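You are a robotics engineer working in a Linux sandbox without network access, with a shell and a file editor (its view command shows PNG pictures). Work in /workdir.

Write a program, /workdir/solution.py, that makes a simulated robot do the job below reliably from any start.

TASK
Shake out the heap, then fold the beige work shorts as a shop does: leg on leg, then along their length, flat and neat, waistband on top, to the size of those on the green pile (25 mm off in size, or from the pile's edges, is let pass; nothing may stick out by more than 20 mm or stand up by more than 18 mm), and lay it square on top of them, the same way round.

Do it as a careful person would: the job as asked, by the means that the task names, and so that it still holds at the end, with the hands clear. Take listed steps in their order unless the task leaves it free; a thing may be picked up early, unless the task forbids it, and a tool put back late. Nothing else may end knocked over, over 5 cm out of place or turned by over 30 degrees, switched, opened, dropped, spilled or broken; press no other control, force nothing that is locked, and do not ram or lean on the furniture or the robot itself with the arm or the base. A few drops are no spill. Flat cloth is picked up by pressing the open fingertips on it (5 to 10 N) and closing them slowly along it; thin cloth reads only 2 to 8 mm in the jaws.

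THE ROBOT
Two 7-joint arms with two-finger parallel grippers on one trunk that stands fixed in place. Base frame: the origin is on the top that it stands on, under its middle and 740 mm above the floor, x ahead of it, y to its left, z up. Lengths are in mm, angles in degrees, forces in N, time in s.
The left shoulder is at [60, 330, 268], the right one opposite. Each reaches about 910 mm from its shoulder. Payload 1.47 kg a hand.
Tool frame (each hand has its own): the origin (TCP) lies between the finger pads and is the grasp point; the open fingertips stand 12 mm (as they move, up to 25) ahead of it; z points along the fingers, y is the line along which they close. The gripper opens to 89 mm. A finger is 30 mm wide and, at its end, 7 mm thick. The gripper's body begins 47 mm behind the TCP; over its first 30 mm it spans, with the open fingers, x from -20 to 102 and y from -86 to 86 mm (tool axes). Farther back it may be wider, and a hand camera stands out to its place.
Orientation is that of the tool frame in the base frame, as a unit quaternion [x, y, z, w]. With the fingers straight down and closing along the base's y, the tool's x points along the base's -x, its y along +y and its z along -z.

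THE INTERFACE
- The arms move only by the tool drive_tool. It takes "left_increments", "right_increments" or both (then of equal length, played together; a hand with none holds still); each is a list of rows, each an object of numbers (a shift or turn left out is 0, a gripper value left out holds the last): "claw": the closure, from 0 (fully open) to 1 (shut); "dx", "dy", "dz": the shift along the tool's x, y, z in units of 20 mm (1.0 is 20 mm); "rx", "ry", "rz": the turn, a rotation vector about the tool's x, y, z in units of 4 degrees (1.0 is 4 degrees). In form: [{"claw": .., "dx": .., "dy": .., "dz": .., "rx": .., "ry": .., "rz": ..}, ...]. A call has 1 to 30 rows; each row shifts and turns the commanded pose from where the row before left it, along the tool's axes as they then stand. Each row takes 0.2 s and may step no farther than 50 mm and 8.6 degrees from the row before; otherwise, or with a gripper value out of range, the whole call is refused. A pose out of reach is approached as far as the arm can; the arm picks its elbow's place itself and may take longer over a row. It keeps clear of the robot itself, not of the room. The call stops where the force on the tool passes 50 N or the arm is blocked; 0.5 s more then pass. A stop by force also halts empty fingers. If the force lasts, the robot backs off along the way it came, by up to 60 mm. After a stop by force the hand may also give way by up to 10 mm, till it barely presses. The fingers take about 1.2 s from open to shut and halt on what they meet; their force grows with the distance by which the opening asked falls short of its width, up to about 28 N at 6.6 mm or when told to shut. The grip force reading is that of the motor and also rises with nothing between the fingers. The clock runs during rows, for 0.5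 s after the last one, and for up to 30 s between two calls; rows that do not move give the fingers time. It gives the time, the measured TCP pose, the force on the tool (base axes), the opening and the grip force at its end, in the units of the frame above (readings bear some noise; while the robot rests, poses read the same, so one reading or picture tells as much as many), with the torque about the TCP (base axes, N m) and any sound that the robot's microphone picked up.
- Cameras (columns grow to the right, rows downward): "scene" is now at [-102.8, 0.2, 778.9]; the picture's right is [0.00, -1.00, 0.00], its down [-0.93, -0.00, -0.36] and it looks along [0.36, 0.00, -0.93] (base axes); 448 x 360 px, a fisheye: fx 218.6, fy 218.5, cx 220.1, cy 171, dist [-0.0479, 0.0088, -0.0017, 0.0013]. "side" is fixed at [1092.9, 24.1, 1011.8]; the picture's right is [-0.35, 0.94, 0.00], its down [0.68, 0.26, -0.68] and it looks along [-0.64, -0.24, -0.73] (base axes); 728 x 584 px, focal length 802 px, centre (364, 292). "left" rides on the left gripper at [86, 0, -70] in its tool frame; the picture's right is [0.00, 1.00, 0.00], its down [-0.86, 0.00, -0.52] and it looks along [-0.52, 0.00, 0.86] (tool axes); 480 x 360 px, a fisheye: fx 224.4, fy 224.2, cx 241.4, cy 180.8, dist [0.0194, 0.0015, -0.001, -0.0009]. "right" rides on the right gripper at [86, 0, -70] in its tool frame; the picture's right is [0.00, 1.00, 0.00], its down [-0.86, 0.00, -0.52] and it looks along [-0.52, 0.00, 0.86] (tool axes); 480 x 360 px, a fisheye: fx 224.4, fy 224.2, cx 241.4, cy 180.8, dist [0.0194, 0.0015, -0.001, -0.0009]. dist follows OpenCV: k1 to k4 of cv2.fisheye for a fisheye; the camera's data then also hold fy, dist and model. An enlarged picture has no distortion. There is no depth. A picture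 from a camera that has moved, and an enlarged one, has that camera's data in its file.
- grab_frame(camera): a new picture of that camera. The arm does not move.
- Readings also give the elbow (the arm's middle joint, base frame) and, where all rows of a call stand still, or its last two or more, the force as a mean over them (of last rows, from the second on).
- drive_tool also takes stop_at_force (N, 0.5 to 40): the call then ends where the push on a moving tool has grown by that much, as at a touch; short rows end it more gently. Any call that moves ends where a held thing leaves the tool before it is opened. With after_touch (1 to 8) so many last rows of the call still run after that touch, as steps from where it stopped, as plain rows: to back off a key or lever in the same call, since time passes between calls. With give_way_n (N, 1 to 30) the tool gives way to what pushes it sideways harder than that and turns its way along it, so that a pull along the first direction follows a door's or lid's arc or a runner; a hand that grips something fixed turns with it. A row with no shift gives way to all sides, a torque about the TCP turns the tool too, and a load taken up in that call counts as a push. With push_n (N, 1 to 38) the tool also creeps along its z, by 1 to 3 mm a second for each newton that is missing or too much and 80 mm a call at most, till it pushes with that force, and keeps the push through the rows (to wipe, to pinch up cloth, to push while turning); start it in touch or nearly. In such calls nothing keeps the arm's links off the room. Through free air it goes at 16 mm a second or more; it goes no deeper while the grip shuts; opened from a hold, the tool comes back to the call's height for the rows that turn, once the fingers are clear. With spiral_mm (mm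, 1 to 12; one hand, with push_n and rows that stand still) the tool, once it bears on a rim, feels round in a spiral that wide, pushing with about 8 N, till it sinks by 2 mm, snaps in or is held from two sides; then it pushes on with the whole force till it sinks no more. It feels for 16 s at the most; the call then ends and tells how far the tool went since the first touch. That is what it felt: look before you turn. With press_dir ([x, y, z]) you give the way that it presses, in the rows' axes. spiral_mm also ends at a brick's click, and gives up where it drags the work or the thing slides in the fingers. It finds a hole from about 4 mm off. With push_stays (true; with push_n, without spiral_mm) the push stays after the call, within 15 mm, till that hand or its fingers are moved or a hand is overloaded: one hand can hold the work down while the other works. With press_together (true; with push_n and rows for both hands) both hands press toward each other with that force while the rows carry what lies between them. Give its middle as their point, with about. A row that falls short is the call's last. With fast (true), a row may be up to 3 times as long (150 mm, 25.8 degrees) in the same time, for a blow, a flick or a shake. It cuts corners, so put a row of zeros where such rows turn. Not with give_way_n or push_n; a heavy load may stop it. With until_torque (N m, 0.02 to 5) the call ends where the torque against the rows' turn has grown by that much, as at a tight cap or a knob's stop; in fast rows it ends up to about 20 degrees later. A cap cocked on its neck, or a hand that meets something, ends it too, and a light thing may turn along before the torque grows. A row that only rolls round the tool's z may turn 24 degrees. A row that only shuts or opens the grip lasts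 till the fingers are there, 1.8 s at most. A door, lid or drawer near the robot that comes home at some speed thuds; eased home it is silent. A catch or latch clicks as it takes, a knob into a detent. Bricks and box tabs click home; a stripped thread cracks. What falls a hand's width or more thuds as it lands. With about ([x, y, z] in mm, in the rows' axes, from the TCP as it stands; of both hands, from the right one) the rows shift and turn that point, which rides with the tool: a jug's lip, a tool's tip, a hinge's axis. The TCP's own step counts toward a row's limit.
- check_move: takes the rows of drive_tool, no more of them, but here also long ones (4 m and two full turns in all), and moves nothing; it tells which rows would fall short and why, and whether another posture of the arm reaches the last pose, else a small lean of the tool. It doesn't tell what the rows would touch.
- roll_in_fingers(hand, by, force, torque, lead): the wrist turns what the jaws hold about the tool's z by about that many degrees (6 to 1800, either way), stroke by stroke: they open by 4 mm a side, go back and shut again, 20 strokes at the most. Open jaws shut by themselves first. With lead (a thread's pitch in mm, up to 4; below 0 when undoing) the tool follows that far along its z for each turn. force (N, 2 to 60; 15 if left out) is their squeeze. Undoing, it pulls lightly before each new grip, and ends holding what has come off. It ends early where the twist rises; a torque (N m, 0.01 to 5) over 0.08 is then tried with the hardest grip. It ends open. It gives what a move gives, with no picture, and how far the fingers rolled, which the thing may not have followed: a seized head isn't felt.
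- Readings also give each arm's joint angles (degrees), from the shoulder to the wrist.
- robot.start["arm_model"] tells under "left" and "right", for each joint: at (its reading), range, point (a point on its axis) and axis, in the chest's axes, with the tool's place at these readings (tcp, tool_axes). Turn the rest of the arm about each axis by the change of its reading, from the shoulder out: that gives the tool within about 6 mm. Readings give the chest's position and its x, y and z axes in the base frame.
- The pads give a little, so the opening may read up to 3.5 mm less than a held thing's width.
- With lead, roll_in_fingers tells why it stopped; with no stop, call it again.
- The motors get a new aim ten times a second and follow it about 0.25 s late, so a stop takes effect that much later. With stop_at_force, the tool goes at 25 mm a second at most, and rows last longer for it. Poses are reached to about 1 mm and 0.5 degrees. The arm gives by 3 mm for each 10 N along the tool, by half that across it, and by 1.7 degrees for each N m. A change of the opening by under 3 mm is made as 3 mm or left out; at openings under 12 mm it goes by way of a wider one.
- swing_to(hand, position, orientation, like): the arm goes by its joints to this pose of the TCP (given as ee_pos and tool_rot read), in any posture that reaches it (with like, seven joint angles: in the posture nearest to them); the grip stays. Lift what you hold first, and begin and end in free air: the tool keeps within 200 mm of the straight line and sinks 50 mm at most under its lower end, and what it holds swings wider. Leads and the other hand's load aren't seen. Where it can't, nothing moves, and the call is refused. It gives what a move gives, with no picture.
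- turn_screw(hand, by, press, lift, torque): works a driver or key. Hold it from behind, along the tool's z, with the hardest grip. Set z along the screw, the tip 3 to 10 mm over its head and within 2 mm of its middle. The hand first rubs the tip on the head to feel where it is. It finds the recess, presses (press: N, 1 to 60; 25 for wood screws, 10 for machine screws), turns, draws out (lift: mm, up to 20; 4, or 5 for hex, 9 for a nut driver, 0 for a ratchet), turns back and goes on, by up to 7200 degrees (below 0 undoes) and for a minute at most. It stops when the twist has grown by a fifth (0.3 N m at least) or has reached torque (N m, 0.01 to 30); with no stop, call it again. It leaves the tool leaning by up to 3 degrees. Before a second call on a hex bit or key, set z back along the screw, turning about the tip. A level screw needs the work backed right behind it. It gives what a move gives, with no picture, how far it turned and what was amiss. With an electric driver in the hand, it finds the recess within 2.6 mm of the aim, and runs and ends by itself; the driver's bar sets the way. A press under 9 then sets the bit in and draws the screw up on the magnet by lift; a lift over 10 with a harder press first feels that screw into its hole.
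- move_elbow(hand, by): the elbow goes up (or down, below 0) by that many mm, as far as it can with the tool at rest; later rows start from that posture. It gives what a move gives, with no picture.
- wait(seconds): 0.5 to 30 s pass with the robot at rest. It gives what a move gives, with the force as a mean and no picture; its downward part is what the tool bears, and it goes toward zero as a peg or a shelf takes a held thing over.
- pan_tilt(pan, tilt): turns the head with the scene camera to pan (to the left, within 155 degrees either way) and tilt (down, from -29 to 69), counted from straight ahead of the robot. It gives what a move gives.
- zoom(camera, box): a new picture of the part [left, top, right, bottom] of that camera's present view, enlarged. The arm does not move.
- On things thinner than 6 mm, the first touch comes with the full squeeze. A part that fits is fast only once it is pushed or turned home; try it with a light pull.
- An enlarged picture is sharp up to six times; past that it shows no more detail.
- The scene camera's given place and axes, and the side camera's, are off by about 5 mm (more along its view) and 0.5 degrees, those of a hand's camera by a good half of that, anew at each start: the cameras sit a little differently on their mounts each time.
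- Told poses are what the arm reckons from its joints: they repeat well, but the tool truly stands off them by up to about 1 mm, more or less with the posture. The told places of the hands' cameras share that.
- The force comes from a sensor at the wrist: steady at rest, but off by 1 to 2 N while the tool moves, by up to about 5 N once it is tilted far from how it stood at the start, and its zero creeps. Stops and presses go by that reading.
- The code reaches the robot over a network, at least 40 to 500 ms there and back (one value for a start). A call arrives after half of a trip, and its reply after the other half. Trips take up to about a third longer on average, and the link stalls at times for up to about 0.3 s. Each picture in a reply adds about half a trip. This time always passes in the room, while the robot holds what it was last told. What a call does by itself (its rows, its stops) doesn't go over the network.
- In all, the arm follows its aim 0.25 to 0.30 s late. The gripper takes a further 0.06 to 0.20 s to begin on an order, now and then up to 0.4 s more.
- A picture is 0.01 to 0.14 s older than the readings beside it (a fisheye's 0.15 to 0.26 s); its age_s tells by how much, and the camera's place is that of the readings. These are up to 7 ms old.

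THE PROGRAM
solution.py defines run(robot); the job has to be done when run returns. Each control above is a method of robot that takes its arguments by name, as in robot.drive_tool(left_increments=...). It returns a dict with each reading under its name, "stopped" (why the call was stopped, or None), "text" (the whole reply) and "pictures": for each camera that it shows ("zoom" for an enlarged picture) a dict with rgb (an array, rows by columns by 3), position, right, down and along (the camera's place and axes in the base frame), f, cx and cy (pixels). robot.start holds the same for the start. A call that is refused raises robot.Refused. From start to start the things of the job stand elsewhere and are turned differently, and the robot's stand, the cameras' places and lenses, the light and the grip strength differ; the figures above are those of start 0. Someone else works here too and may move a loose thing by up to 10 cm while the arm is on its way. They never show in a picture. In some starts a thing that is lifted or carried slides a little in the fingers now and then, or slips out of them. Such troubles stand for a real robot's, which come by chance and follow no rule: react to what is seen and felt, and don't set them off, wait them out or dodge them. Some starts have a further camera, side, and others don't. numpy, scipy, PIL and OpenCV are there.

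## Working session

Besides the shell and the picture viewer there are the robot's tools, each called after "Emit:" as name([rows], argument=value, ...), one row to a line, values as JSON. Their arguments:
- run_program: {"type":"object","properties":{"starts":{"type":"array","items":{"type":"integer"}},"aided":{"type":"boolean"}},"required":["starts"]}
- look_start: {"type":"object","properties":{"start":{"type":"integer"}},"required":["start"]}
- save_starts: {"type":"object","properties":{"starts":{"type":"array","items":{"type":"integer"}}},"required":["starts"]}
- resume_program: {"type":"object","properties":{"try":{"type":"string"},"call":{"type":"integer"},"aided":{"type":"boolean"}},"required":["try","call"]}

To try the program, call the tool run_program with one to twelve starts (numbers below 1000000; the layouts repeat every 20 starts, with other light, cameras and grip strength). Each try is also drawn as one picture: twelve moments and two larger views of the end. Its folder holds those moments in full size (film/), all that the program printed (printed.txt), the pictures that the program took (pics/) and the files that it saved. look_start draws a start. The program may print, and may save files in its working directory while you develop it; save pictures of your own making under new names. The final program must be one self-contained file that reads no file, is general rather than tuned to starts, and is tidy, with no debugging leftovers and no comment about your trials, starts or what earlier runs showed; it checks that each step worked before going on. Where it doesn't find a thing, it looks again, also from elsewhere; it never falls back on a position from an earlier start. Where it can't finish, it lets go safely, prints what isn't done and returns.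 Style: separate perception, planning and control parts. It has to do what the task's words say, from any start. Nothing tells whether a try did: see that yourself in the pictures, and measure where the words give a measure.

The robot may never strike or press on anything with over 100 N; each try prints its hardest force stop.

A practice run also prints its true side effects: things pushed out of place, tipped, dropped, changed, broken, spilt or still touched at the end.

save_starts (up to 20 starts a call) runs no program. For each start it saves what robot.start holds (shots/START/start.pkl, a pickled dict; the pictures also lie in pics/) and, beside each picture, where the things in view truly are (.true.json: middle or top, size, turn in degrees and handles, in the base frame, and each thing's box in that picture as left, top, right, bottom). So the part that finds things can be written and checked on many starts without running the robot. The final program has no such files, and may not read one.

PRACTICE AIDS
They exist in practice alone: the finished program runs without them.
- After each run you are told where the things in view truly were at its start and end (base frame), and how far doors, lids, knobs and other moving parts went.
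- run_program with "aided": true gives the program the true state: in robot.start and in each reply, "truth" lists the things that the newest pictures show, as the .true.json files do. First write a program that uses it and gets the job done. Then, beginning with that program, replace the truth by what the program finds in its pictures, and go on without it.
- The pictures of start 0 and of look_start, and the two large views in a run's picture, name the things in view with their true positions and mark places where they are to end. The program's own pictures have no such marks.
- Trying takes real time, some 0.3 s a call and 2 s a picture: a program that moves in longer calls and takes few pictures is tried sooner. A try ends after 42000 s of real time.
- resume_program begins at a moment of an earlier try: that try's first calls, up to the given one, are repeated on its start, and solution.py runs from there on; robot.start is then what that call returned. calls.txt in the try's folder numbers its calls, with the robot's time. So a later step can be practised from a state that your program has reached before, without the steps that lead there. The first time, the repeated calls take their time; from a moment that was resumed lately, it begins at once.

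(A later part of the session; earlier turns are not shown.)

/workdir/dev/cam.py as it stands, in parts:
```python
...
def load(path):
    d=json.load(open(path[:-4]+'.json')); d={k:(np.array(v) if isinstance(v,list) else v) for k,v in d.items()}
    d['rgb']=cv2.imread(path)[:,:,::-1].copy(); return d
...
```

```bash
cd /workdir; cat > dev/a_head.py <<'E'
import cv2
import numpy as np
from scipy import ndimage as ndi
from scipy.spatial.transform import Rotation as Rot

HANDS = ('left', 'right')
BASE = {'left': np.array([60., 330.]), 'right': np.array([60., -330.])}
WALL_Y = -480.


def unit(v):
    v = np.asarray(v, float)
    return v / (np.linalg.norm(v, axis=-1, keepdims=True) + 1e-9)


def heading(deg):
    return np.array([np.cos(np.radians(deg)), np.sin(np.radians(deg))])


def bearing(v):
    return np.degrees(np.arctan2(v[1], v[0]))


def near_angle(angle, to, period=360.):
    return to + (angle - to + period / 2) % period - period / 2


def pose(xy, z, yaw, lean=(0., 0.)):
    """A hand pose. yaw: where its camera side faces; lean: where the fingers point, in degrees off the plumb line."""
    return np.array([xy[0], xy[1], z, yaw, lean[0], lean[1]], float)


def rotation(p):
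    upright = Rot.from_euler('ZY', [p[3] + 180, 180], degrees=True)
    return Rot.from_rotvec([p[5], -p[4], 0], degrees=True) * upright


def pose_of(position, quaternion, yaw_near):
    turn = Rot.from_quat(quaternion)
    finger = turn.apply([0, 0, 1])
    lean = unit(finger[:2]) * np.degrees(np.arccos(np.clip(-finger[2], -1, 1)))
    side = (Rot.from_rotvec([-lean[1], lean[0], 0], degrees=True) * turn).apply([1, 0, 0])
    return pose(position, position[2], near_angle(bearing(side), yaw_near), lean)


def sample(ways, step, turn):
    """Cuts the hands' waypoints into equally many short steps."""
    paths = {hand: [] for hand in ways}
    for i in range(1, len(next(iter(ways.values())))):
        legs = {hand: way[i] - way[i - 1] for hand, way in ways.items()}
        n = max(max(np.linalg.norm(d[:3]) / step, (abs(d[3]) + np.linalg.norm(d[4:])) / turn) for d in legs.values())
        n = max(1, int(np.ceil(n)))
        for hand, d in legs.items():
            paths[hand] += [ways[hand][i - 1] + d * k / n for k in range(1, n + 1)]
    return paths


class Chain:
    """One arm's kinematics, to foresee where its elbow goes along a path."""

    def __init__(self, hand, start):
        model, chest = start['arm_model'][hand], np.array(start['chest position'])
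        self.hand = hand
        self.points, self.axes = np.array(model['point']) + chest, unit(model['axis'])
        self.zero, self.range = np.array(model['at']), np.array(model['range'])
        self.tcp, self.tool = np.array(model['tcp']) + chest, np.array(model['tool_axes']).T

    def forward(self, q):
        turns = Rot.from_rotvec(self.axes * np.radians(q - self.zero)[:, None]).as_matrix()
        frame, shift, points, axes = np.eye(3), np.zeros(3), [], []
        for point, axis, turn in zip(self.points, self.axes, turns):
            points.append(frame @ point + shift)
            axes.append(frame @ axis)
            shift, frame = shift + frame @ (point - turn @ point), frame @ turn
        return frame @ self.tcp + shift, frame @ self.tool, np.array(points), np.array(axes)

    def solve(self, q, target, rounds=3, swivel=0.):
        """Least joint motion to the target; swivel also swings the elbow to the left. Gives joints and the miss."""
        goal = rotation(target).as_matrix()
        for i in range(rounds):
            tcp, tool, points, axes = self.forward(q)
            error = np.r_[(target[:3] - tcp) / 300, Rot.from_matrix(goal @ tool.T).as_rotvec()]
            jac = np.vstack([np.cross(axes, tcp - points).T / 300, axes.T])
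            step = np.degrees(jac.T @ np.linalg.solve(jac @ jac.T + 1e-4 * np.eye(6), error))
            if swivel and i == 0:
                free = np.linalg.svd(jac)[2][-1]
                elbow = np.cross(axes[:3], points[3] - points[:3]).T @ free[:3]
                step += swivel * free * np.sign(elbow @ np.cross(points[3] - points[1], points[4] - points[1]))
            q = np.clip(q + step * min(1, 20 / (np.abs(step).max() + 1e-9)), *self.range.T)
        return q, 300 * np.linalg.norm(error)

    def room(self, q):
        """How far (about mm) this posture is from the wall, the head's pole, the table and the joints' ends."""
        _, _, points, axes = self.forward(q)
        elbow, housing = points[3], points[3] - 70 * axes[3]
        links = np.vstack([np.linspace(housing, points[4], 5), np.linspace(elbow, points[4], 5), points[6]])
        ends = np.minimum(q - self.range[:, 0], self.range[:, 1] - q).min()
        return min(links[:, 1].min() - 45 - WALL_Y, np.hypot(links[:, 0], links[:, 1]).min() - 70,
                   elbow[2] - 250, 8 * (ends - 3), 5 * (q[3] - 25), 5 * (q[5] - 5))

    def room_along(self, q, path):
        least = self.room(q)
        for target in path:
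            q, miss = self.solve(q, target)
            least = min(least, self.room(q), 100 - 20 * miss)
        return least

    def postures(self, target):
        """Elbow-up postures that reach the target, from the elbow leaning right to leaning left."""
        azimuth = bearing(target[:2] - BASE[self.hand])
        inward = 30 if self.hand == 'right' else 0
        q = np.array([azimuth - inward, -20, inward, 110, inward / 2, 80, 0.])
        tcp, tool, _, _ = self.forward(q)
        seed = pose_of(tcp, Rot.from_matrix(tool).as_quat(), azimuth)
        q[6] = np.clip(seed[3] - target[3], -170, 170)
        seed[3] -= q[6]
        for between in np.linspace(seed, target, 12):
            q, _ = self.solve(q, between)
        found = [self.solve(q, target, 6)[0]]
        for _ in range(7):
            found.insert(0, self.solve(found[0], target, 5, -14)[0])
            found.append(self.solve(found[-1], target, 5, 14)[0])
        return found

    def best_posture(self, ways, now=None):
        """The posture to begin these waypoints in, and the least room along them."""
        path = sample({self.hand: np.array([ways[0], *ways])}, 60, 15)[self.hand]
        options = []
        for q in self.postures(ways[0]):
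            room = self.room_along(q, path)
            if now is not None:
                room = min(room, min(self.room(k) for k in np.linspace(now, q, 8)[1:]) + 15)
            options.append((min(room, 70) - .05 * abs(q[4]), room, q))
        _, room, q = max(options, key=lambda option: option[0])
        return q, room
E
cat > dev/t_kin.py <<'E'
import sys,pickle,time; sys.path.insert(0,'/workdir/dev')
from a_head import *
np.set_printoptions(precision=0,suppress=True,linewidth=200)
S=pickle.load(open('/workdir/shots/3/start.pkl','rb')); CH={h:Chain(h,S) for h in HANDS}
def P(x,y,z,yaw,lx=0,ly=0): return pose((x,y),z,yaw,(lx,ly))
def test(tag,h,W,v=False):
    t=time.time(); q,room=CH[h].best_posture(W); print('##',tag,h,'room %.0f'%room,q,'%.1fs'%(time.time()-t))
    if v or room<25:
        for a,b in zip([W[0]]+W,W):
            r=1e9
            for p in sample({h:np.array([a,b])},40,10)[h]: q,m=CH[h].solve(q,p); r=min(r,CH[h].room(q))
            print('    ',b,q,'miss %.0f room %.0f'%(m,r),CH[h].forward(q)[2][3])
E
cat > tmp/p.py <<'E'
import sys; sys.path.insert(0,'/workdir/dev')
from t_kin import *
test('look','right',[P(335,-110,500,0,15)],1)
test('look','left',[P(335,110,500,0,15)],1)
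for yaw in (-60,0,60,120,170): test('pinch','right',[P(330,-230,150,yaw),P(330,-230,28,yaw),P(380,-150,450,yaw)])
test('hang','right',[P(380,-150,450,0),P(420,-60,720,0,40,45),P(400,130,560,0,20,30),P(400,-300,50,0)],1)
test('hang','left',[P(380,0,450,0),P(420,0,720,0,40,-45),P(400,-280,520,0,25,-45),P(400,130,50,0)],1)
for E in (562,680):
  for c in (-20,-80):
    test('drag %d %d'%(E,c),'right',[P(450,c-170,550,90),P(E+50,c-170,400,90,15),P(E+40,c-170,80,90,10),P(380,c-170,55,90),P(205,c-170,45,90,-20,-15)])
    test('drag','left',[P(450,c+170,550,-90),P(E+50,c+170,400,-90,15),P(E+40,c+170,80,-90,10),P(380,c+170,55,-90),P(205,c+170,45,-90,-20,15)])
    x=min(E-25,640)
    test('F1','right',[P(x,c-265,120,0),P(x,c-265,28,0),P(x,c-180,200,0),P(x,c,270,0,10,10),P(x,c+180,200,0,20,20),P(x,c+255,45,0,25,25)])
    test('F1','left',[P(210,c-170,120,0),P(210,c-170,28,0),P(210,c-120,140,0),P(210,c,190,0),P(210,c+120,140,0,-5,5),P(210,c+165,45,0,-10,10)])
for x,y in ((516,260),(593,340),(641,334)):
    test('F2','right',[P(440,-30,120,0),P(440,-30,28,0),P(440,-30,350,0,0,30),P(x-300,y,350,0,0,45),P(x-200,y,240,0,10,50),P(x,y,60,0,30,55)],1)
    test('F2','left',[P(440,210,120,0),P(440,210,28,0),P(440,210,350,0,0,-30),P(x-300,y+240,350,0,0,-30),P(x-200,y+240,240,0,0,-30),P(x,y+240,60,0,0,-30)],1)
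E
python3 tmp/p.py
```

```text
## look right room 76 [ -4. -32.  29.  99.   9.  95.  25.] 0.0s
     [ 335. -110.  500.    0.   15.    0.] [ -4. -32.  29.  99.   9.  95.  25.] miss 0 room 76 [ -55. -296.  540.]
## look left room 100 [ 12. -28.  21. 100.   2.  94.  32.] 0.0s
     [335. 110. 500.   0.  15.   0.] [ 12. -28.  21. 100.   2.  94.  32.] miss 0 room 152 [-37. 332. 549.]
## pinch right room 73 [ -7. -34.  27. 158.  19.  54.  65.] 0.1s
## pinch right room 73 [ -7. -34.  27. 158.  19.  54.   5.] 0.1s
## pinch right room 73 [ -7. -34.  27. 158.  19.  54. -55.] 0.1s
## pinch right room 73 [  -7.  -34.   27.  158.   19.   54. -115.] 0.1s
## pinch right room 58 [  -7.  -34.   27.  158.   19.   54. -165.] 0.1s
## hang right room 75 [-45. -32.  48.  96.  24. 106.   5.] 0.2s
     [ 380. -150.  450.    0.    0.    0.] [-45. -32.  48.  96.  24. 106.   5.] miss 0 room 142 [  -2. -213.  535.]
     [420. -60. 720.   0.  40.  45.] [-39. -33.  31.  83.  62.  79.   9.] miss 0 room 137 [ -19. -232.  538.]
     [400. 130. 560.   0.  20.  30.] [-56. -33.  70.  74.  52.  82.  28.] miss 0 room 92 [  20. -181.  523.]
     [ 400. -300.   50.    0.    0.    0.] [-74. -19.  85. 153.  35.  33. -20.] miss 0 room 92 [  86. -231.  547.]
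## hang left room 99 [ 45.   2.   1.  78.  -0. 100.  46.] 0.2s
     [380.   0. 450.   0.   0.   0.] [ 45.   2.   1.  78.  -0. 100.  46.] miss 0 room 157 [102. 287. 560.]
     [420.   0. 720.   0.  40. -45.] [ 44. -18.  -3.  83.   7.  55.  40.] miss 0 room 165 [ 33. 361. 563.]
     [ 400. -280.  520.    0.   25.  -45.] [51. 13. 11. 79. -4. 38. 63.] miss 0 room 109 [123. 235. 543.]
     [400. 130.  50.   0.   0.   0.] [ 34.   5.  -3. 145.   1.  30.  30.] miss 0 room 117 [128. 288. 555.]
## drag 562 -20 right room 57 [ 18.   6.   3.  52.  -0. 121. -70.] 0.2s
## drag left room -9099 [-129.  -49.   37.   41.   94.  153.  175.] 0.2s
     [450. 150. 550. -90.   0.   0.] [-128.  -48.   38.   39.   93.  153.  175.] miss 460 room -24 [204. 201. 494.]
     [612. 150. 400. -90.  15.   0.] [-121.  -77.   42.   76.   95.  127.  175.] miss 401 room -24 [233. 112. 374.]
     [602. 150.  80. -90.  10.   0.] [-100. -100.   74.  107.   99.   99.  175.] miss 375 room -24 [160.  52. 232.]
     [380. 150.  55. -90.   0.   0.] [-67. -98.  82. 139.  89. 101. 175.] miss 365 room -28 [ -6.  42. 233.]
     [205. 150.  45. -90. -20.  15.] [ -45. -116.   80.  144.   76.  130.  175.] miss 403 room -103 [-91. 103. 147.]
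## F1 right room 12 [-18.  11.  24. 124.  -6.  46.  10.] 0.2s
     [ 537. -285.  120.    0.    0.    0.] [-18.  11.  24. 124.  -6.  46.  10.] miss 0 room 25 [ 164. -341.  547.]
     [ 537. -285.   28.    0.    0.    0.] [-15.  22.  20. 126. -14.  33.  15.] miss 0 room 12 [ 217. -354.  520.]
     [ 537. -200.  200.    0.    0.    0.] [-12.   7.  28. 114.  -4.  60.  18.] miss 0 room 20 [ 145. -323.  553.]
     [537. -20. 270.   0.  10.  10.] [ -2.   9.  36. 105.  -3.  54.  35.] miss 0 room 51 [ 149. -302.  551.]
     [537. 160. 200.   0.  20.  20.] [ 20.  29.  30.  98. -27.  30.  63.] miss 0 room 83 [ 222. -244.  503.]
     [537. 235.  45.   0.  25.  25.] [ 40.  51.   9.  87. -44.   9.  85.] miss 0 room 20 [ 254. -157.  413.]
## F1 left room -43 [-49. -44. 110. 106.  46.  65.  44.] 0.2s
     [ 210. -190.  120.    0.    0.    0.] [-49. -44. 110. 106.  46.  65.  44.] miss 0 room -37 [-45. 134. 466.]
     [ 210. -190.   28.    0.    0.    0.] [-54. -51. 120. 108.  55.  56.  40.] miss 0 room -37 [-46. 104. 430.]
     [ 210. -140.  140.    0.    0.    0.] [-39. -37. 101. 117.  42.  62.  43.] miss 0 room -45 [-53. 174. 495.]
     [210. -20. 190.   0.   0.   0.] [ -5. -36.  64. 136.  36.  66.  38.] miss 0 room -8 [-91. 269. 517.]
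     [210. 100. 140.   0.  -5.   5.] [  1. -43.  53. 154.  35.  68.  26.] miss 0 room 54 [-116.  293.  505.]
     [210. 145.  45.   0. -10.  10.] [-11. -26.  67. 161.  34.  50.  25.] miss 0 room 105 [-37. 262. 541.]
## drag 562 -80 right room 43 [ 10.   2.   2.  58.  -0. 120. -78.] 0.2s
## drag left room -10673 [-130.  -43.   39.   23.  112.  151.  175.] 0.2s
     [450.  90. 550. -90.   0.   0.] [-125.  -47.   32.   32.  109.  154.  175.] miss 539 room -24 [190. 196. 500.]
     [612.  90. 400. -90.  15.   0.] [-118.  -75.   43.   70.   96.  125.  175.] miss 447 room -24 [219. 106. 383.]
     [602.  90.  80. -90.  10.   0.] [-98. -99.  73. 101.  98.  98. 175.] miss 415 room -24 [150.  48. 237.]
     [380.  90.  55. -90.   0.   0.] [-66. -98.  82. 131.  89. 101. 175.] miss 411 room -30 [-13.  43. 237.]
     [205.  90.  45. -90. -20.  15.] [ -47. -112.   79.  134.   78.  128.  175.] miss 450 room -82 [-90.  93. 168.]
## F1 right room -18 [-25.  10.  24. 124.  -6.  46.   2.] 0.2s
     [ 537. -345.  120.    0.    0.    0.] [-25.  10.  24. 124.  -6.  46.   2.] miss 0 room 12 [ 160. -353.  548.]
     [ 537. -345.   28.    0.    0.    0.] [-22.  22.  20. 127. -14.  33.   8.] miss 0 room -7 [ 212. -373.  521.]
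     [ 537. -260.  200.    0.    0.    0.] [-20.   4.  29. 117.  -3.  59.  10.] miss 0 room 3 [ 133. -330.  557.]
     [537. -80. 270.   0.  10.  10.] [-11.   2.  38. 112.   4.  53.  25.] miss 0 room 43 [ 119. -309.  559.]
     [537. 100. 200.   0.  20.  20.] [  9.  22.  35. 109. -22.  26.  57.] miss 0 room 68 [ 202. -277.  524.]
     [537. 175.  45.   0.  25.  25.] [ 38.  44.   5. 100. -45.   1.  85.] miss 0 room -19 [ 248. -180.  443.]
## F1 left room -52 [-59. -51. 115.  90.  49.  70.  48.] 0.1s
     [ 210. -250.  120.    0.    0.    0.] [-59. -51. 115.  90.  49.  70.  48.] miss 0 room -52 [-26.  97. 433.]
     [ 210. -250.   28.    0.    0.    0.] [-61. -59. 122.  92.  55.  62.  45.] miss 0 room -52 [-28.  76. 397.]
     [ 210. -200.  140.    0.    0.    0.] [-50. -44. 109. 102.  46.  68.  45.] miss 0 room -45 [-43. 132. 465.]
     [210. -80. 190.   0.   0.   0.] [-19. -33.  79. 126.  36.  66.  42.] miss 0 room -41 [-66. 232. 519.]
     [210.  40. 140.   0.  -5.   5.] [ -7. -36.  65. 145.  37.  66.  31.] miss 0 room 30 [-88. 265. 518.]
     [210.  85.  45.   0. -10.  10.] [-25. -23.  85. 152.  34.  51.  30.] miss 0 room 74 [-18. 235. 539.]
## drag 680 -20 right room 35 [ -0.   7.  24.  52.  -3. 121. -68.] 0.2s
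## drag left room -9496 [-126.  -46.   45.   38.   86.  149.  175.] 0.2s
     [450. 150. 550. -90.   0.   0.] [-126.  -46.   45.   38.   87.  150.  175.] miss 467 room -24 [199. 202. 499.]
     [730. 150. 400. -90.  15.   0.] [-144.  -62.   61.   33.  100.  115.  175.] miss 489 room -24 [286. 223. 429.]
     [720. 150.  80. -90.  10.   0.] [-122.  -91.   78.   74.   96.   91.  175.] miss 417 room -24 [260. 109. 275.]
     [380. 150.  55. -90.   0.   0.] [-67. -95.  83. 139.  87.  98. 175.] miss 365 room -29 [ -8.  41. 249.]
     [205. 150.  45. -90. -20.  15.] [ -45. -115.   81.  144.   75.  128.  175.] miss 405 room -100 [-93. 103. 150.]
## F1 right room 79 [ 34.  32. -35.  97.  22.  57.  -9.] 0.2s
## F1 left room -43 [-49. -44. 110. 106.  46.  65.  44.] 0.2s
     [ 210. -190.  120.    0.    0.    0.] [-49. -44. 110. 106.  46.  65.  44.] miss 0 room -37 [-45. 134. 466.]
     [ 210. -190.   28.    0.    0.    0.] [-54. -51. 120. 108.  55.  56.  40.] miss 0 room -37 [-46. 104. 430.]
     [ 210. -140.  140.    0.    0.    0.] [-39. -37. 101. 117.  42.  62.  43.] miss 0 room -45 [-53. 174. 495.]
     [210. -20. 190.   0.   0.   0.] [ -5. -36.  64. 136.  36.  66.  38.] miss 0 room -8 [-91. 269. 517.]
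     [210. 100. 140.   0.  -5.   5.] [  1. -43.  53. 154.  35.  68.  26.] miss 0 room 54 [-116.  293.  505.]
     [210. 145.  45.   0. -10.  10.] [-11. -26.  67. 161.  34.  50.  25.] miss 0 room 105 [-37. 262. 541.]
## drag 680 -80 right room 43 [ 10.   2.   2.  58.  -0. 120. -78.] 0.2s
## drag left room -25737 [-130.  -43.   46.   26.  102.  150.  175.] 0.2s
     [450.  90. 550. -90.   0.   0.] [-132.  -42.   45.   23.  106.  150.  175.] miss 577 room -24 [202. 229. 509.]
     [730.  90. 400. -90.  15.   0.] [-145.  -60.   56.   24.  108.  114.  175.] miss 533 room -24 [281. 226. 438.]
     [720.  90.  80. -90.  10.   0.] [-122.  -92.   75.   67.   99.   93.  175.] miss 460 room -24 [260. 109. 273.]
     [380.  90.  55. -90.   0.   0.] [-65. -95.  83. 132.  88.  98. 175.] miss 410 room -30 [-14.  42. 249.]
     [205.  90.  45. -90. -20.  15.] [ -47. -111.   79.  135.   77.  127.  175.] miss 452 room -77 [-92.  92. 173.]
## F1 right room 42 [ 28.  32. -35.  98.  21.  57. -15.] 0.2s
## F1 left room -52 [-59. -51. 115.  90.  49.  70.  48.] 0.2s
     [ 210. -250.  120.    0.    0.    0.] [-59. -51. 115.  90.  49.  70.  48.] miss 0 room -52 [-26.  97. 433.]
     [ 210. -250.   28.    0.    0.    0.] [-61. -59. 122.  92.  55.  62.  45.] miss 0 room -52 [-28.  76. 397.]
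     [ 210. -200.  140.    0.    0.    0.] [-50. -44. 109. 102.  46.  68.  45.] miss 0 room -45 [-43. 132. 465.]
     [210. -80. 190.   0.   0.   0.] [-19. -33.  79. 126.  36.  66.  42.] miss 0 room -41 [-66. 232. 519.]
     [210.  40. 140.   0.  -5.   5.] [ -7. -36.  65. 145.  37.  66.  31.] miss 0 room 30 [-88. 265. 518.]
     [210.  85.  45.   0. -10.  10.] [-25. -23.  85. 152.  34.  51.  30.] miss 0 room 74 [-18. 235. 539.]
## F2 right room 7 [ -3.  14.  43. 122. -13.  48.  48.] 0.2s
     [440. -30. 120.   0.   0.   0.] [ -3.  14.  43. 122. -13.  48.  48.] miss 0 room 81 [ 172. -300.  542.]
     [440. -30.  28.   0.   0.   0.] [  3.  27.  35. 124. -26.  36.  57.] miss 0 room 82 [ 228. -291.  510.]
     [440. -30. 350.   0.   0.  30.] [-24. -16.  44. 115.  42.  71.   8.] miss 0 room 66 [  33. -278.  560.]
     [216. 260. 350.   0.   0.  45.] [-21. -24.  84. 113.  65.  40.  30.] miss 0 room 37 [ -27. -242.  539.]
     [316. 260. 240.   0.  10.  50.] [-54. -27. 115. 114.  96.  27.  -7.] miss 0 room 43 [   8. -179.  519.]
     [516. 260.  60.   0.  30.  55.] [-85. -68. 124.  92. 151.  39. -47.] miss 0 room 12 [ 79. -44. 349.]
## F2 left room 92 [ 19.  -4.  -1. 141.  -0.  43.  18.] 0.2s
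     [440. 210. 120.   0.   0.   0.] [ 19.  -4.  -1. 141.  -0.  43.  18.] miss 0 room 190 [ 91. 321. 564.]
     [440. 210.  28.   0.   0.   0.] [ 19.  10.  -1. 144.   0.  26.  17.] miss 0 room 106 [157. 298. 548.]
     [440. 210. 350.   0.   0. -30.] [ 13. -20. -10. 121.  27.  78.  -3.] miss 0 room 133 [ 14. 350. 561.]
     [216. 500. 350.   0.   0. -30.] [ -2. -41. -42. 123.  -1. 107. -32.] miss 0 room 216 [-104.  358.  515.]
     [316. 500. 240.   0.   0. -30.] [  8. -24. -50. 131.   5.  84. -38.] miss 0 room 248 [-23. 382. 549.]
     [516. 500.  60.   0.   0. -30.] [  8.  38. -47. 107.  52.  77. -63.] miss 0 room 226 [273. 338. 476.]
## F2 right room 19 [-11.  17.  52. 122. -18.  48.  51.] 0.3s
     [440. -30. 120.   0.   0.   0.] [-11.  17.  52. 122. -18.  48.  51.] miss 0 room 70 [ 183. -313.  539.]
     [440. -30.  28.   0.   0.   0.] [ -3.  29.  42. 124. -32.  38.  61.] miss 0 room 70 [ 239. -305.  505.]
     [440. -30. 350.   0.   0.  30.] [-35. -20.  52. 114.  46.  74.   5.] miss 0 room 51 [  27. -256.  554.]
     [293. 340. 350.   0.   0.  45.] [-65. -33. 116.  88.  68.  48.  30.] miss 0 room 39 [  27. -150.  502.]
     [393. 340. 240.   0.  10.  50.] [-79. -43. 128.  89.  91.  35.   3.] miss 0 room 38 [  57. -104.  461.]
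     [593. 340.  60.   0.  30.  55.] [-108.  -83.  134.   47.  129.   23.  -27.] miss 0 room 20 [189. -62. 270.]
## F2 left room 97 [ 19.  -4.  -1. 141.  -0.  43.  18.] 0.3s
     [440. 210. 120.   0.   0.   0.] [ 19.  -4.  -1. 141.  -0.  43.  18.] miss 0 room 190 [ 91. 321. 564.]
     [440. 210.  28.   0.   0.   0.] [ 19.  10.  -1. 144.   0.  26.  17.] miss 0 room 106 [157. 298. 548.]
     [440. 210. 350.   0.   0. -30.] [ 13. -20. -10. 121.  27.  78.  -3.] miss 0 room 133 [ 14. 350. 561.]
     [293. 580. 350.   0.   0. -30.] [ -0. -11. -53. 104.  10. 106. -50.] miss 0 room 215 [ 36. 372. 562.]
     [393. 580. 240.   0.   0. -30.] [  1.  11. -54. 107.  26.  92. -59.] miss 0 room 279 [147. 370. 550.]
     [593. 580.  60.   0.   0. -30.] [-11.  54. -37.  74.  51.  87. -57.] miss 0 room 155 [311. 413. 405.]
## F2 right room -40 [ 44.  11.  -6. 123.   1.  47.  37.] 0.2s
     [440. -30. 120.   0.   0.   0.] [ 44.  11.  -6. 123.   1.  47.  37.] miss 0 room 120 [ 140. -260.  546.]
     [440. -30.  28.   0.   0.   0.] [ 43.  22.  -5. 125.   3.  33.  36.] miss 0 room 131 [ 178. -225.  521.]
     [440. -30. 350.   0.   0.  30.] [ 35. -11.  -7. 116.  28.  63.  18.] miss 0 room 34 [  58. -339.  566.]
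     [341. 334. 350.   0.   0.  45.] [55. 22. 10. 87. 28. 33. 45.] miss 0 room 43 [ 141. -196.  521.]
     [441. 334. 240.   0.  10.  50.] [46. 35. 18. 88. 37. 12. 23.] miss 0 room 34 [ 194. -167.  478.]
     [641. 334.  60.   0.  30.  55.] [45. 91. 25. 25. 25.  6.  6.] miss 4 room -40 [ 252. -109.  213.]
## F2 left room 97 [ 19.  -4.  -1. 141.  -0.  43.  18.] 0.3s
     [440. 210. 120.   0.   0.   0.] [ 19.  -4.  -1. 141.  -0.  43.  18.] miss 0 room 190 [ 91. 321. 564.]
     [440. 210.  28.   0.   0.   0.] [ 19.  10.  -1. 144.   0.  26.  17.] miss 0 room 106 [157. 298. 548.]
     [440. 210. 350.   0.   0. -30.] [ 13. -20. -10. 121.  27.  78.  -3.] miss 0 room 133 [ 14. 350. 561.]
     [341. 574. 350.   0.   0. -30.] [ -2.  -3. -50. 100.  17. 106. -50.] miss 0 room 214 [ 78. 371. 562.]
     [441. 574. 240.   0.   0. -30.] [ -3.  17. -47. 100.  31.  94. -56.] miss 0 room 287 [179. 374. 537.]
     [641. 574.  60.   0.   0. -30.] [-16.  62. -32.  57.  51.  90. -49.] miss 0 room 118 [321. 434. 368.]
```

```bash
cd /workdir; python3 - <<'E'
import re
s=open('dev/a_head.py').read()
a=s.index("        azimuth = bearing(target[:2]"); b=s.index("        found = [self.solve(q, target, 6)[0]]")
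s=s[:a]+"""        azimuth, sense = bearing(target[:2] - BASE[self.hand]), 1 if self.hand == 'right' else -1
        twist = np.clip(azimuth - target[3], -170, 170)
        q = np.array([sense * azimuth, -20, 0, 110, 0, 80, sense * twist])
        tcp, tool, _, _ = self.forward(q)
        for between in np.linspace(pose_of(tcp, Rot.from_matrix(tool).as_quat(), azimuth - twist), target, 12):
            q, _ = self.solve(q, between)
"""+s[b:]
open('dev/a_head.py','w').write(s)
E
cat > tmp/p2.py <<'E'
import sys; sys.path.insert(0,'/workdir/dev')
from t_kin import *
for h,p in (('right',P(537,-285,120,0)),('right',P(450,-190,550,90)),('left',P(210,-190,120,0))):
    for q in CH[h].postures(p): print(q,CH[h].forward(q)[2][3],int(CH[h].room(q)))
    print()
E
python3 tmp/p2.py
```

```text
[-56.  22.  65. 123. -26.  50.  24.] [ 173. -412.  531.] -42
[-49.  18.  57. 123. -20.  49.  20.] [ 169. -390.  538.] -21
[-41.  15.  48. 124. -15.  48.  16.] [ 167. -372.  543.] -5
[-32.  13.  39. 124. -11.  47.  13.] [ 166. -358.  545.] 8
[-23.  11.  29. 124.  -8.  47.  11.] [ 164. -347.  546.] 19
[-14.  10.  20. 124.  -5.  46.   9.] [ 163. -337.  547.] 28
[ -4.  10.  10. 124.  -2.  46.   7.] [ 162. -329.  548.] 36
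[  5.  10.   0. 124.   0.  46.   5.] [ 162. -321.  548.] 44
[ 15.  10. -10. 124.   2.  46.   4.] [ 161. -312.  548.] 52
[ 24.  10. -20. 124.   5.  46.   2.] [ 160. -304.  547.] 61
[ 34.  11. -29. 124.   8.  47.  -0.] [ 159. -294.  546.] 71
[ 43.  13. -39. 124.  11.  47.  -2.] [ 158. -283.  545.] 82
[ 52.  15. -48. 124.  15.  48.  -5.] [ 157. -269.  543.] 97
[ 60.  18. -57. 123.  20.  49.  -9.] [ 156. -251.  538.] 116
[ 67.  22. -65. 123.  26.  50. -14.] [ 155. -228.  531.] 141

[-34.  15.  76.  52. -18. 123. -58.] [ 163. -338.  547.] 46
[-29.  12.  65.  52. -13. 122. -62.] [ 155. -329.  550.] 49
[-23.  10.  54.  52.  -9. 122. -64.] [ 150. -322.  552.] 53
[-15.   8.  43.  52.  -7. 121. -66.] [ 147. -316.  552.] 56
[ -7.   7.  32.  52.  -5. 121. -67.] [ 145. -312.  553.] 59
[  2.   7.  21.  52.  -3. 121. -68.] [ 143. -308.  553.] 62
[ 11.   7.  11.  52.  -1. 121. -69.] [ 142. -305.  553.] 65
[ 20.   6.  -0.  52.   0. 121. -70.] [ 140. -301.  553.] 67
[ 29.   7. -11.  52.   1. 121. -71.] [ 139. -298.  553.] 70
[ 38.   7. -21.  52.   3. 121. -72.] [ 138. -294.  553.] 73
[ 46.   7. -32.  52.   5. 121. -73.] [ 137. -290.  553.] 77
[ 55.   8. -43.  52.   7. 121. -75.] [ 136. -285.  552.] 81
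[ 62.  10. -54.  52.   9. 122. -76.] [ 135. -279.  552.] 87
[ 69.  12. -65.  52.  13. 122. -79.] [ 134. -270.  550.] 96
[ 74.  15. -76.  52.  18. 123. -82.] [ 135. -258.  547.] 109

[127.  37. -62. 107.  38.  60.  48.] [-21. 144. 486.] -28
[121.  32. -55. 108.  31.  57.  53.] [  2. 152. 500.] -16
[115.  28. -46. 108.  25.  54.  57.] [ 23. 160. 509.] -5
[108.  25. -38. 108.  19.  53.  61.] [ 42. 166. 516.] 5
[100.  23. -28. 109.  14.  52.  65.] [ 58. 171. 520.] 16
[ 91.  21. -19. 109.   9.  51.  68.] [ 74. 176. 523.] 26
[ 83.  21. -10. 109.   4.  51.  71.] [ 88. 181. 524.] 35
[ 74.  20.   0. 109.   0.  51.  74.] [102. 185. 524.] 44
[ 65.  21.  10. 109.  -4.  51.  77.] [116. 188. 524.] 53
[ 57.  21.  19. 109.  -9.  51.  80.] [130. 192. 523.] 63
[ 48.  23.  28. 109. -14.  52.  83.] [146. 197. 520.] 73
[ 40.  25.  38. 108. -19.  53.  87.] [163. 201. 516.] 85
[ 33.  28.  46. 108. -25.  54.  91.] [183. 206. 509.] 99
[ 26.  32.  55. 108. -31.  57.  95.] [204. 211. 499.] 114
[ 21.  37.  62. 107. -39.  60.  99.] [228. 215. 486.] 131
```

```bash
cd /workdir; python3 - <<'E'
s=open('dev/a_head.py').read()
a=s.index("    def solve("); b=s.index("    def room(self")
s=s[:a]+'''    def solve(self, q, target, rounds=3, elbow_y=None):
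        """Least joint motion to the target, if asked with the elbow at elbow_y. Gives the joints and the miss."""
        goal = rotation(target).as_matrix()
        for _ in range(rounds):
            tcp, tool, points, axes = self.forward(q)
            error = np.r_[(target[:3] - tcp) / 300, Rot.from_matrix(goal @ tool.T).as_rotvec()]
            jac = np.vstack([np.cross(axes, tcp - points).T / 300, axes.T])
            if elbow_y is not None:
                error = np.r_[error, (elbow_y - points[3, 1]) / 600]
                jac = np.vstack([jac, np.r_[np.cross(axes[:3], points[3] - points[:3])[:, 1] / 600, np.zeros(4)]])
            step = np.degrees(jac.T @ np.linalg.solve(jac @ jac.T + 1e-4 * np.eye(len(jac)), error))
            q = np.clip(q + step * min(1, 20 / (np.abs(step).max() + 1e-9)), *self.range.T)
        return q, 300 * np.linalg.norm(error[:6])

'''+s[b:]
a=s.index("    def postures("); b=s.index("    def best_posture")
s=s[:a]+'''    def postures(self, target):
        """Elbow-up postures that reach the target, with the elbow at different places."""
        q = np.array(SEED[self.hand], float)
        tcp, tool, points, _ = self.forward(q)
        seed = pose_of(tcp, Rot.from_matrix(tool).as_quat(), 0)
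        twist = np.clip(seed[3] - target[3], -170, 170)
        q[6] += twist if self.hand == 'right' else -twist
        seed[3] -= twist
        for between in np.linspace(seed, target, 12):
            q, _ = self.solve(q, between, 3, points[3, 1] if self.hand == 'right' else None)
        middle = self.forward(q)[2][3, 1]
        found = [self.solve(q, target, 10, middle + shift)[0] for shift in range(-100, 101, 25)]
        return [self.solve(q, target)[0] for q in found]

'''+s[b:]
s=s.replace("WALL_Y = -480.\n","WALL_Y = -480.\nSEED = {'left': [11, -25, 0, 115, 0, 90, 0], 'right': [-60, -40, 55, 110, 32, 96, 0]}\n")
open('dev/a_head.py','w').write(s)
E
python3 tmp/p2.py; python3 tmp/p.py | grep -v "^     .*room \([5-9][0-9]\|[0-9][0-9][0-9]\)"
```

```text
[-126.  -15.  130.  123.   16.   48.   -6.] [ 157. -265.  542.] 101
[-116.  -20.  119.  123.   23.   49.  -11.] [ 156. -240.  535.] 127
[-110.  -25.  112.  122.   30.   52.  -16.] [ 155. -215.  526.] 149
[-107.  -30.  107.  122.   36.   55.  -21.] [ 154. -190.  514.] 149
[-104.  -36.  102.  121.   43.   58.  -25.] [ 154. -165.  498.] 149
[-102.  -43.   98.  120.   49.   63.  -29.] [ 155. -140.  477.] 139
[-101.  -51.   94.  120.   56.   69.  -33.] [ 157. -115.  450.] 124
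[-101.  -60.   90.  119.   63.   77.  -37.] [161. -90. 413.] 115
[-103.  -76.   82.  118.   74.   90.  -41.] [173. -65. 344.] 94

[-116.  -10.  124.   52.   10.  122.  -77.] [ 135. -277.  551.] 89
[-105.  -17.   99.   51.   21.  124.  -84.] [ 135. -252.  545.] 116
[-106.  -26.   84.   50.   33.  128.  -91.] [ 144. -227.  535.] 124
[-114.  -38.   64.   47.   54.  137. -100.] [ 169. -202.  514.] 110
[-115.  -38.   63.   47.   56.  138. -101.] [ 170. -201.  513.] 109
[-116.  -40.   60.   47.   58.  139. -102.] [ 174. -200.  510.] 108
[-117.  -41.   58.   46.   60.  140. -102.] [ 177. -199.  508.] 107
[-118.  -41.   57.   46.   62.  141. -103.] [ 179. -199.  507.] 106
[-118.  -42.   57.   46.   63.  141. -103.] [ 180. -198.  507.] 105

[136.  68. -89. 104.  69.  84.  34.] [-99. 103. 376.] -37
[133.  48. -74. 106.  51.  68.  42.] [-58. 128. 452.] -40
[121.  32. -54. 108.  31.  56.  53.] [  3. 153. 500.] -16
[ 88.  21. -16. 109.   7.  51.  69.] [ 79. 178. 523.] 29
[ 37.  26.  41. 108. -21.  53.  88.] [170. 203. 514.] 90
[ 13.  54.  79. 105. -57.  72. 109.] [286. 223. 430.] 169
[ 14.  51.  76. 105. -54.  70. 108.] [277. 223. 442.] 165
[ 14.  52.  77. 105. -55.  71. 108.] [280. 223. 437.] 166
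[ 14.  53.  78. 105. -56.  71. 109.] [282. 223. 435.] 167

## look right room 100 [-15. -36.  34.  99.  15.  97.  20.] 0.0s
## look left room 100 [ 15. -28.  19. 100.   1.  94.  33.] 0.0s
## pinch right room 69 [-38. -53.  55. 156.  44.  69.  44.] 0.1s
## pinch right room 69 [-38. -53.  55. 156.  44.  69. -16.] 0.1s
## pinch right room 69 [-38. -53.  55. 156.  44.  69. -76.] 0.1s
## pinch right room 69 [ -38.  -53.   55.  156.   44.   69. -136.] 0.1s
## pinch right room 20 [ -15.  -37.   35.  158.   24.   56. -170.] 0.1s
     [ 330. -230.  150.  170.    0.    0.] [ -15.  -37.   35.  158.   24.   56. -170.] miss 0 room 20 [ -70. -265.  528.]
     [ 330. -230.   28.  170.    0.    0.] [ -23.  -10.   49.  165.   20.   23. -164.] miss 0 room 21 [  59. -286.  563.]
     [ 380. -150.  450.  170.    0.    0.] [ -23.  -23.   37.   97.   14.  102. -155.] miss 0 room 34 [   2. -271.  554.]
## hang right room 71 [-44. -32.  47.  96.  24. 106.   5.] 0.2s
## hang left room 98 [ 23.   2.  24.  78.  -1. 100.  46.] 0.2s
## drag 562 -20 right room 68 [-106.  -26.   84.   50.   33.  128.  -91.] 0.1s
## drag left room 87 [ 18.  11.  10.  46.  -2. 123. -64.] 0.1s
## F1 right room 65 [-107.  -30.  107.  122.   36.   55.  -21.] 0.1s
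## F1 left room 73 [ 37.  26.  41. 108. -21.  53.  88.] 0.1s
## drag 562 -80 right room -108 [-130.  -49.   41.   50.   74.  149. -119.] 0.1s
     [ 602. -250.   80.   90.   10.    0.] [-108. -110.   71.  114.  108.  106. -124.] miss 0 room -65 [196. -79. 185.]
     [ 380. -250.   55.   90.    0.    0.] [ -75. -116.   79.  150.   95.  118. -131.] miss 5 room -101 [ 41. -58. 149.]
     [ 205. -250.   45.   90.  -20.  -15.] [ -44. -116.   87.  158.   71.  126. -124.] miss 0 room -108 [ -94. -109.  142.]
## drag left room -36 [ 16.  28.  46.  25. -26. 133. -49.] 0.1s
     [450.  90. 550. -90.   0.   0.] [ 12.  23.  41.  33. -18. 128. -49.] miss 7 room 42 [199. 264. 523.]
## F1 right room 60 [-112.  -33.  104.  122.   40.   56.  -30.] 0.1s
## F1 left room 73 [ 46.  37.  38.  92. -25.  60.  91.] 0.1s
## drag 680 -20 right room 20 [-105.  -17.   99.   51.   21.  124.  -84.] 0.2s
     [ 730. -190.  400.   90.   15.    0.] [-155.  -51.  123.   25.   45.   99.  -87.] miss 5 room -2 [ 301. -265.  431.]
## drag left room -972 [  52.   47. -139.   38.   91.  151.  -96.] 0.2s
     [730. 150. 400. -90.  15.   0.] [  37.   68. -131.   38.  111.  116.  -92.] miss 16 room -34 [291. 207. 410.]
     [720. 150.  80. -90.  10.   0.] [  54.  107. -119.   76.  117.  103. -103.] miss 0 room -41 [268. 125. 209.]
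     [380. 150.  55. -90.   0.   0.] [ 113.  118. -104.  143.   98.  120. -114.] miss 8 room -109 [  4.  66. 141.]
     [205. 150.  45. -90. -20.  15.] [ 136.  118.  -99.  146.   76.  134. -109.] miss 0 room -111 [-95. 111. 139.]
## F1 right room 84 [-144.  -34.  141.   97.   24.   58.  -11.] 0.1s
## F1 left room 73 [ 37.  26.  41. 108. -21.  53.  88.] 0.1s
## drag 680 -80 right room -99 [-130.  -49.   41.   50.   74.  149. -119.] 0.2s
     [ 730. -250.  400.   90.   15.    0.] [-153.  -64.   63.   35.   99.  112. -100.] miss 0 room 48 [ 305. -256.  420.]
     [ 720. -250.   80.   90.   10.    0.] [-128.  -99.   74.   83.  106.   96. -117.] miss 0 room -12 [ 278. -129.  238.]
     [ 380. -250.   55.   90.    0.    0.] [ -74. -110.   80.  150.   92.  112. -131.] miss 0 room -75 [ 32. -49. 175.]
     [ 205. -250.   45.   90.  -20.  -15.] [ -44. -113.   87.  159.   71.  124. -123.] miss 0 room -96 [ -99. -106.  154.]
## drag left room -659 [ 26.  21.  12.  32.  -5. 127. -56.] 0.2s
     [450.  90. 550. -90.   0.   0.] [ 27.  24.  12.  27.  -6. 130. -56.] miss 11 room 9 [203. 246. 516.]
     [730.  90. 400. -90.  15.   0.] [ 22.  54.  -0.  11.  -5. 101. -70.] miss 38 room -69 [308. 229. 398.]
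     [720.  90.  80. -90.  10.   0.] [ 21.  48.  -0.  73.  -4.  49. -66.] miss 0 room 31 [297. 239. 423.]
## F1 right room 90 [-137.  -42.  124.   96.   38.   63.  -25.] 0.1s
## F1 left room 73 [ 46.  37.  38.  92. -25.  60.  91.] 0.1s
## F2 right room -12 [-73. -36. 104. 120.  42.  58.   9.] 0.2s
     [216. 260. 350.   0.   0.  45.] [-26. -41.  78. 112.  81.  55.  25.] miss 0 room 8 [ -82. -203.  497.]
     [316. 260. 240.   0.  10.  50.] [-45. -44.  98. 115. 105.  42.  -4.] miss 0 room 6 [ -50. -146.  475.]
     [516. 260.  60.   0.  30.  55.] [-80. -77. 115.  93. 153.  43. -37.] miss 0 room -15 [ 55. -36. 314.]
## F2 left room 96 [ 13.  -4.   4. 141.   0.  43.  17.] 0.2s
## F2 right room 18 [-73. -36. 104. 120.  42.  58.   9.] 0.2s
     [293. 340. 350.   0.   0.  45.] [-62. -37. 110.  88.  74.  52.  29.] miss 0 room 28 [  14. -140.  493.]
     [393. 340. 240.   0.  10.  50.] [-75. -46. 121.  89.  95.  39.   4.] miss 0 room 27 [ 45. -96. 451.]
     [593. 340.  60.   0.  30.  55.] [-106.  -84.  128.   48.  133.   25.  -24.] miss 0 room 14 [183. -59. 264.]
## F2 left room 96 [ 13.  -4.   4. 141.   0.  43.  17.] 0.2s
## F2 right room -42 [-69. -64.  89. 117.  66.  80.  -5.] 0.2s
     [440. -30. 120.   0.   0.   0.] [-69. -64.  89. 117.  66.  80.  -5.] miss 0 room -2 [ 17. -65. 397.]
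     [440. -30.  28.   0.   0.   0.] [-73. -69. 100. 119.  76.  72.  -8.] miss 0 room -13 [ 26. -50. 364.]
     [440. -30. 350.   0.   0.  30.] [-63. -43.  63. 112.  67.  95.  -6.] miss 0 room -7 [  20. -148.  500.]
     [341. 334. 350.   0.   0.  45.] [-66. -57.  89.  83.  97.  73.  25.] miss 0 room 11 [ 10. -85. 430.]
     [441. 334. 240.   0.  10.  50.] [-75. -66.  99.  85. 113.  60.   7.] miss 0 room -2 [ 41. -54. 379.]
     [641. 334.  60.   0.  30.  55.] [-122. -100.   99.   19.  137.   26.    1.] miss 4 room -43 [ 255. -113.  207.]
## F2 left room 96 [ 13.  -4.   4. 141.   0.  43.  17.] 0.2s
```

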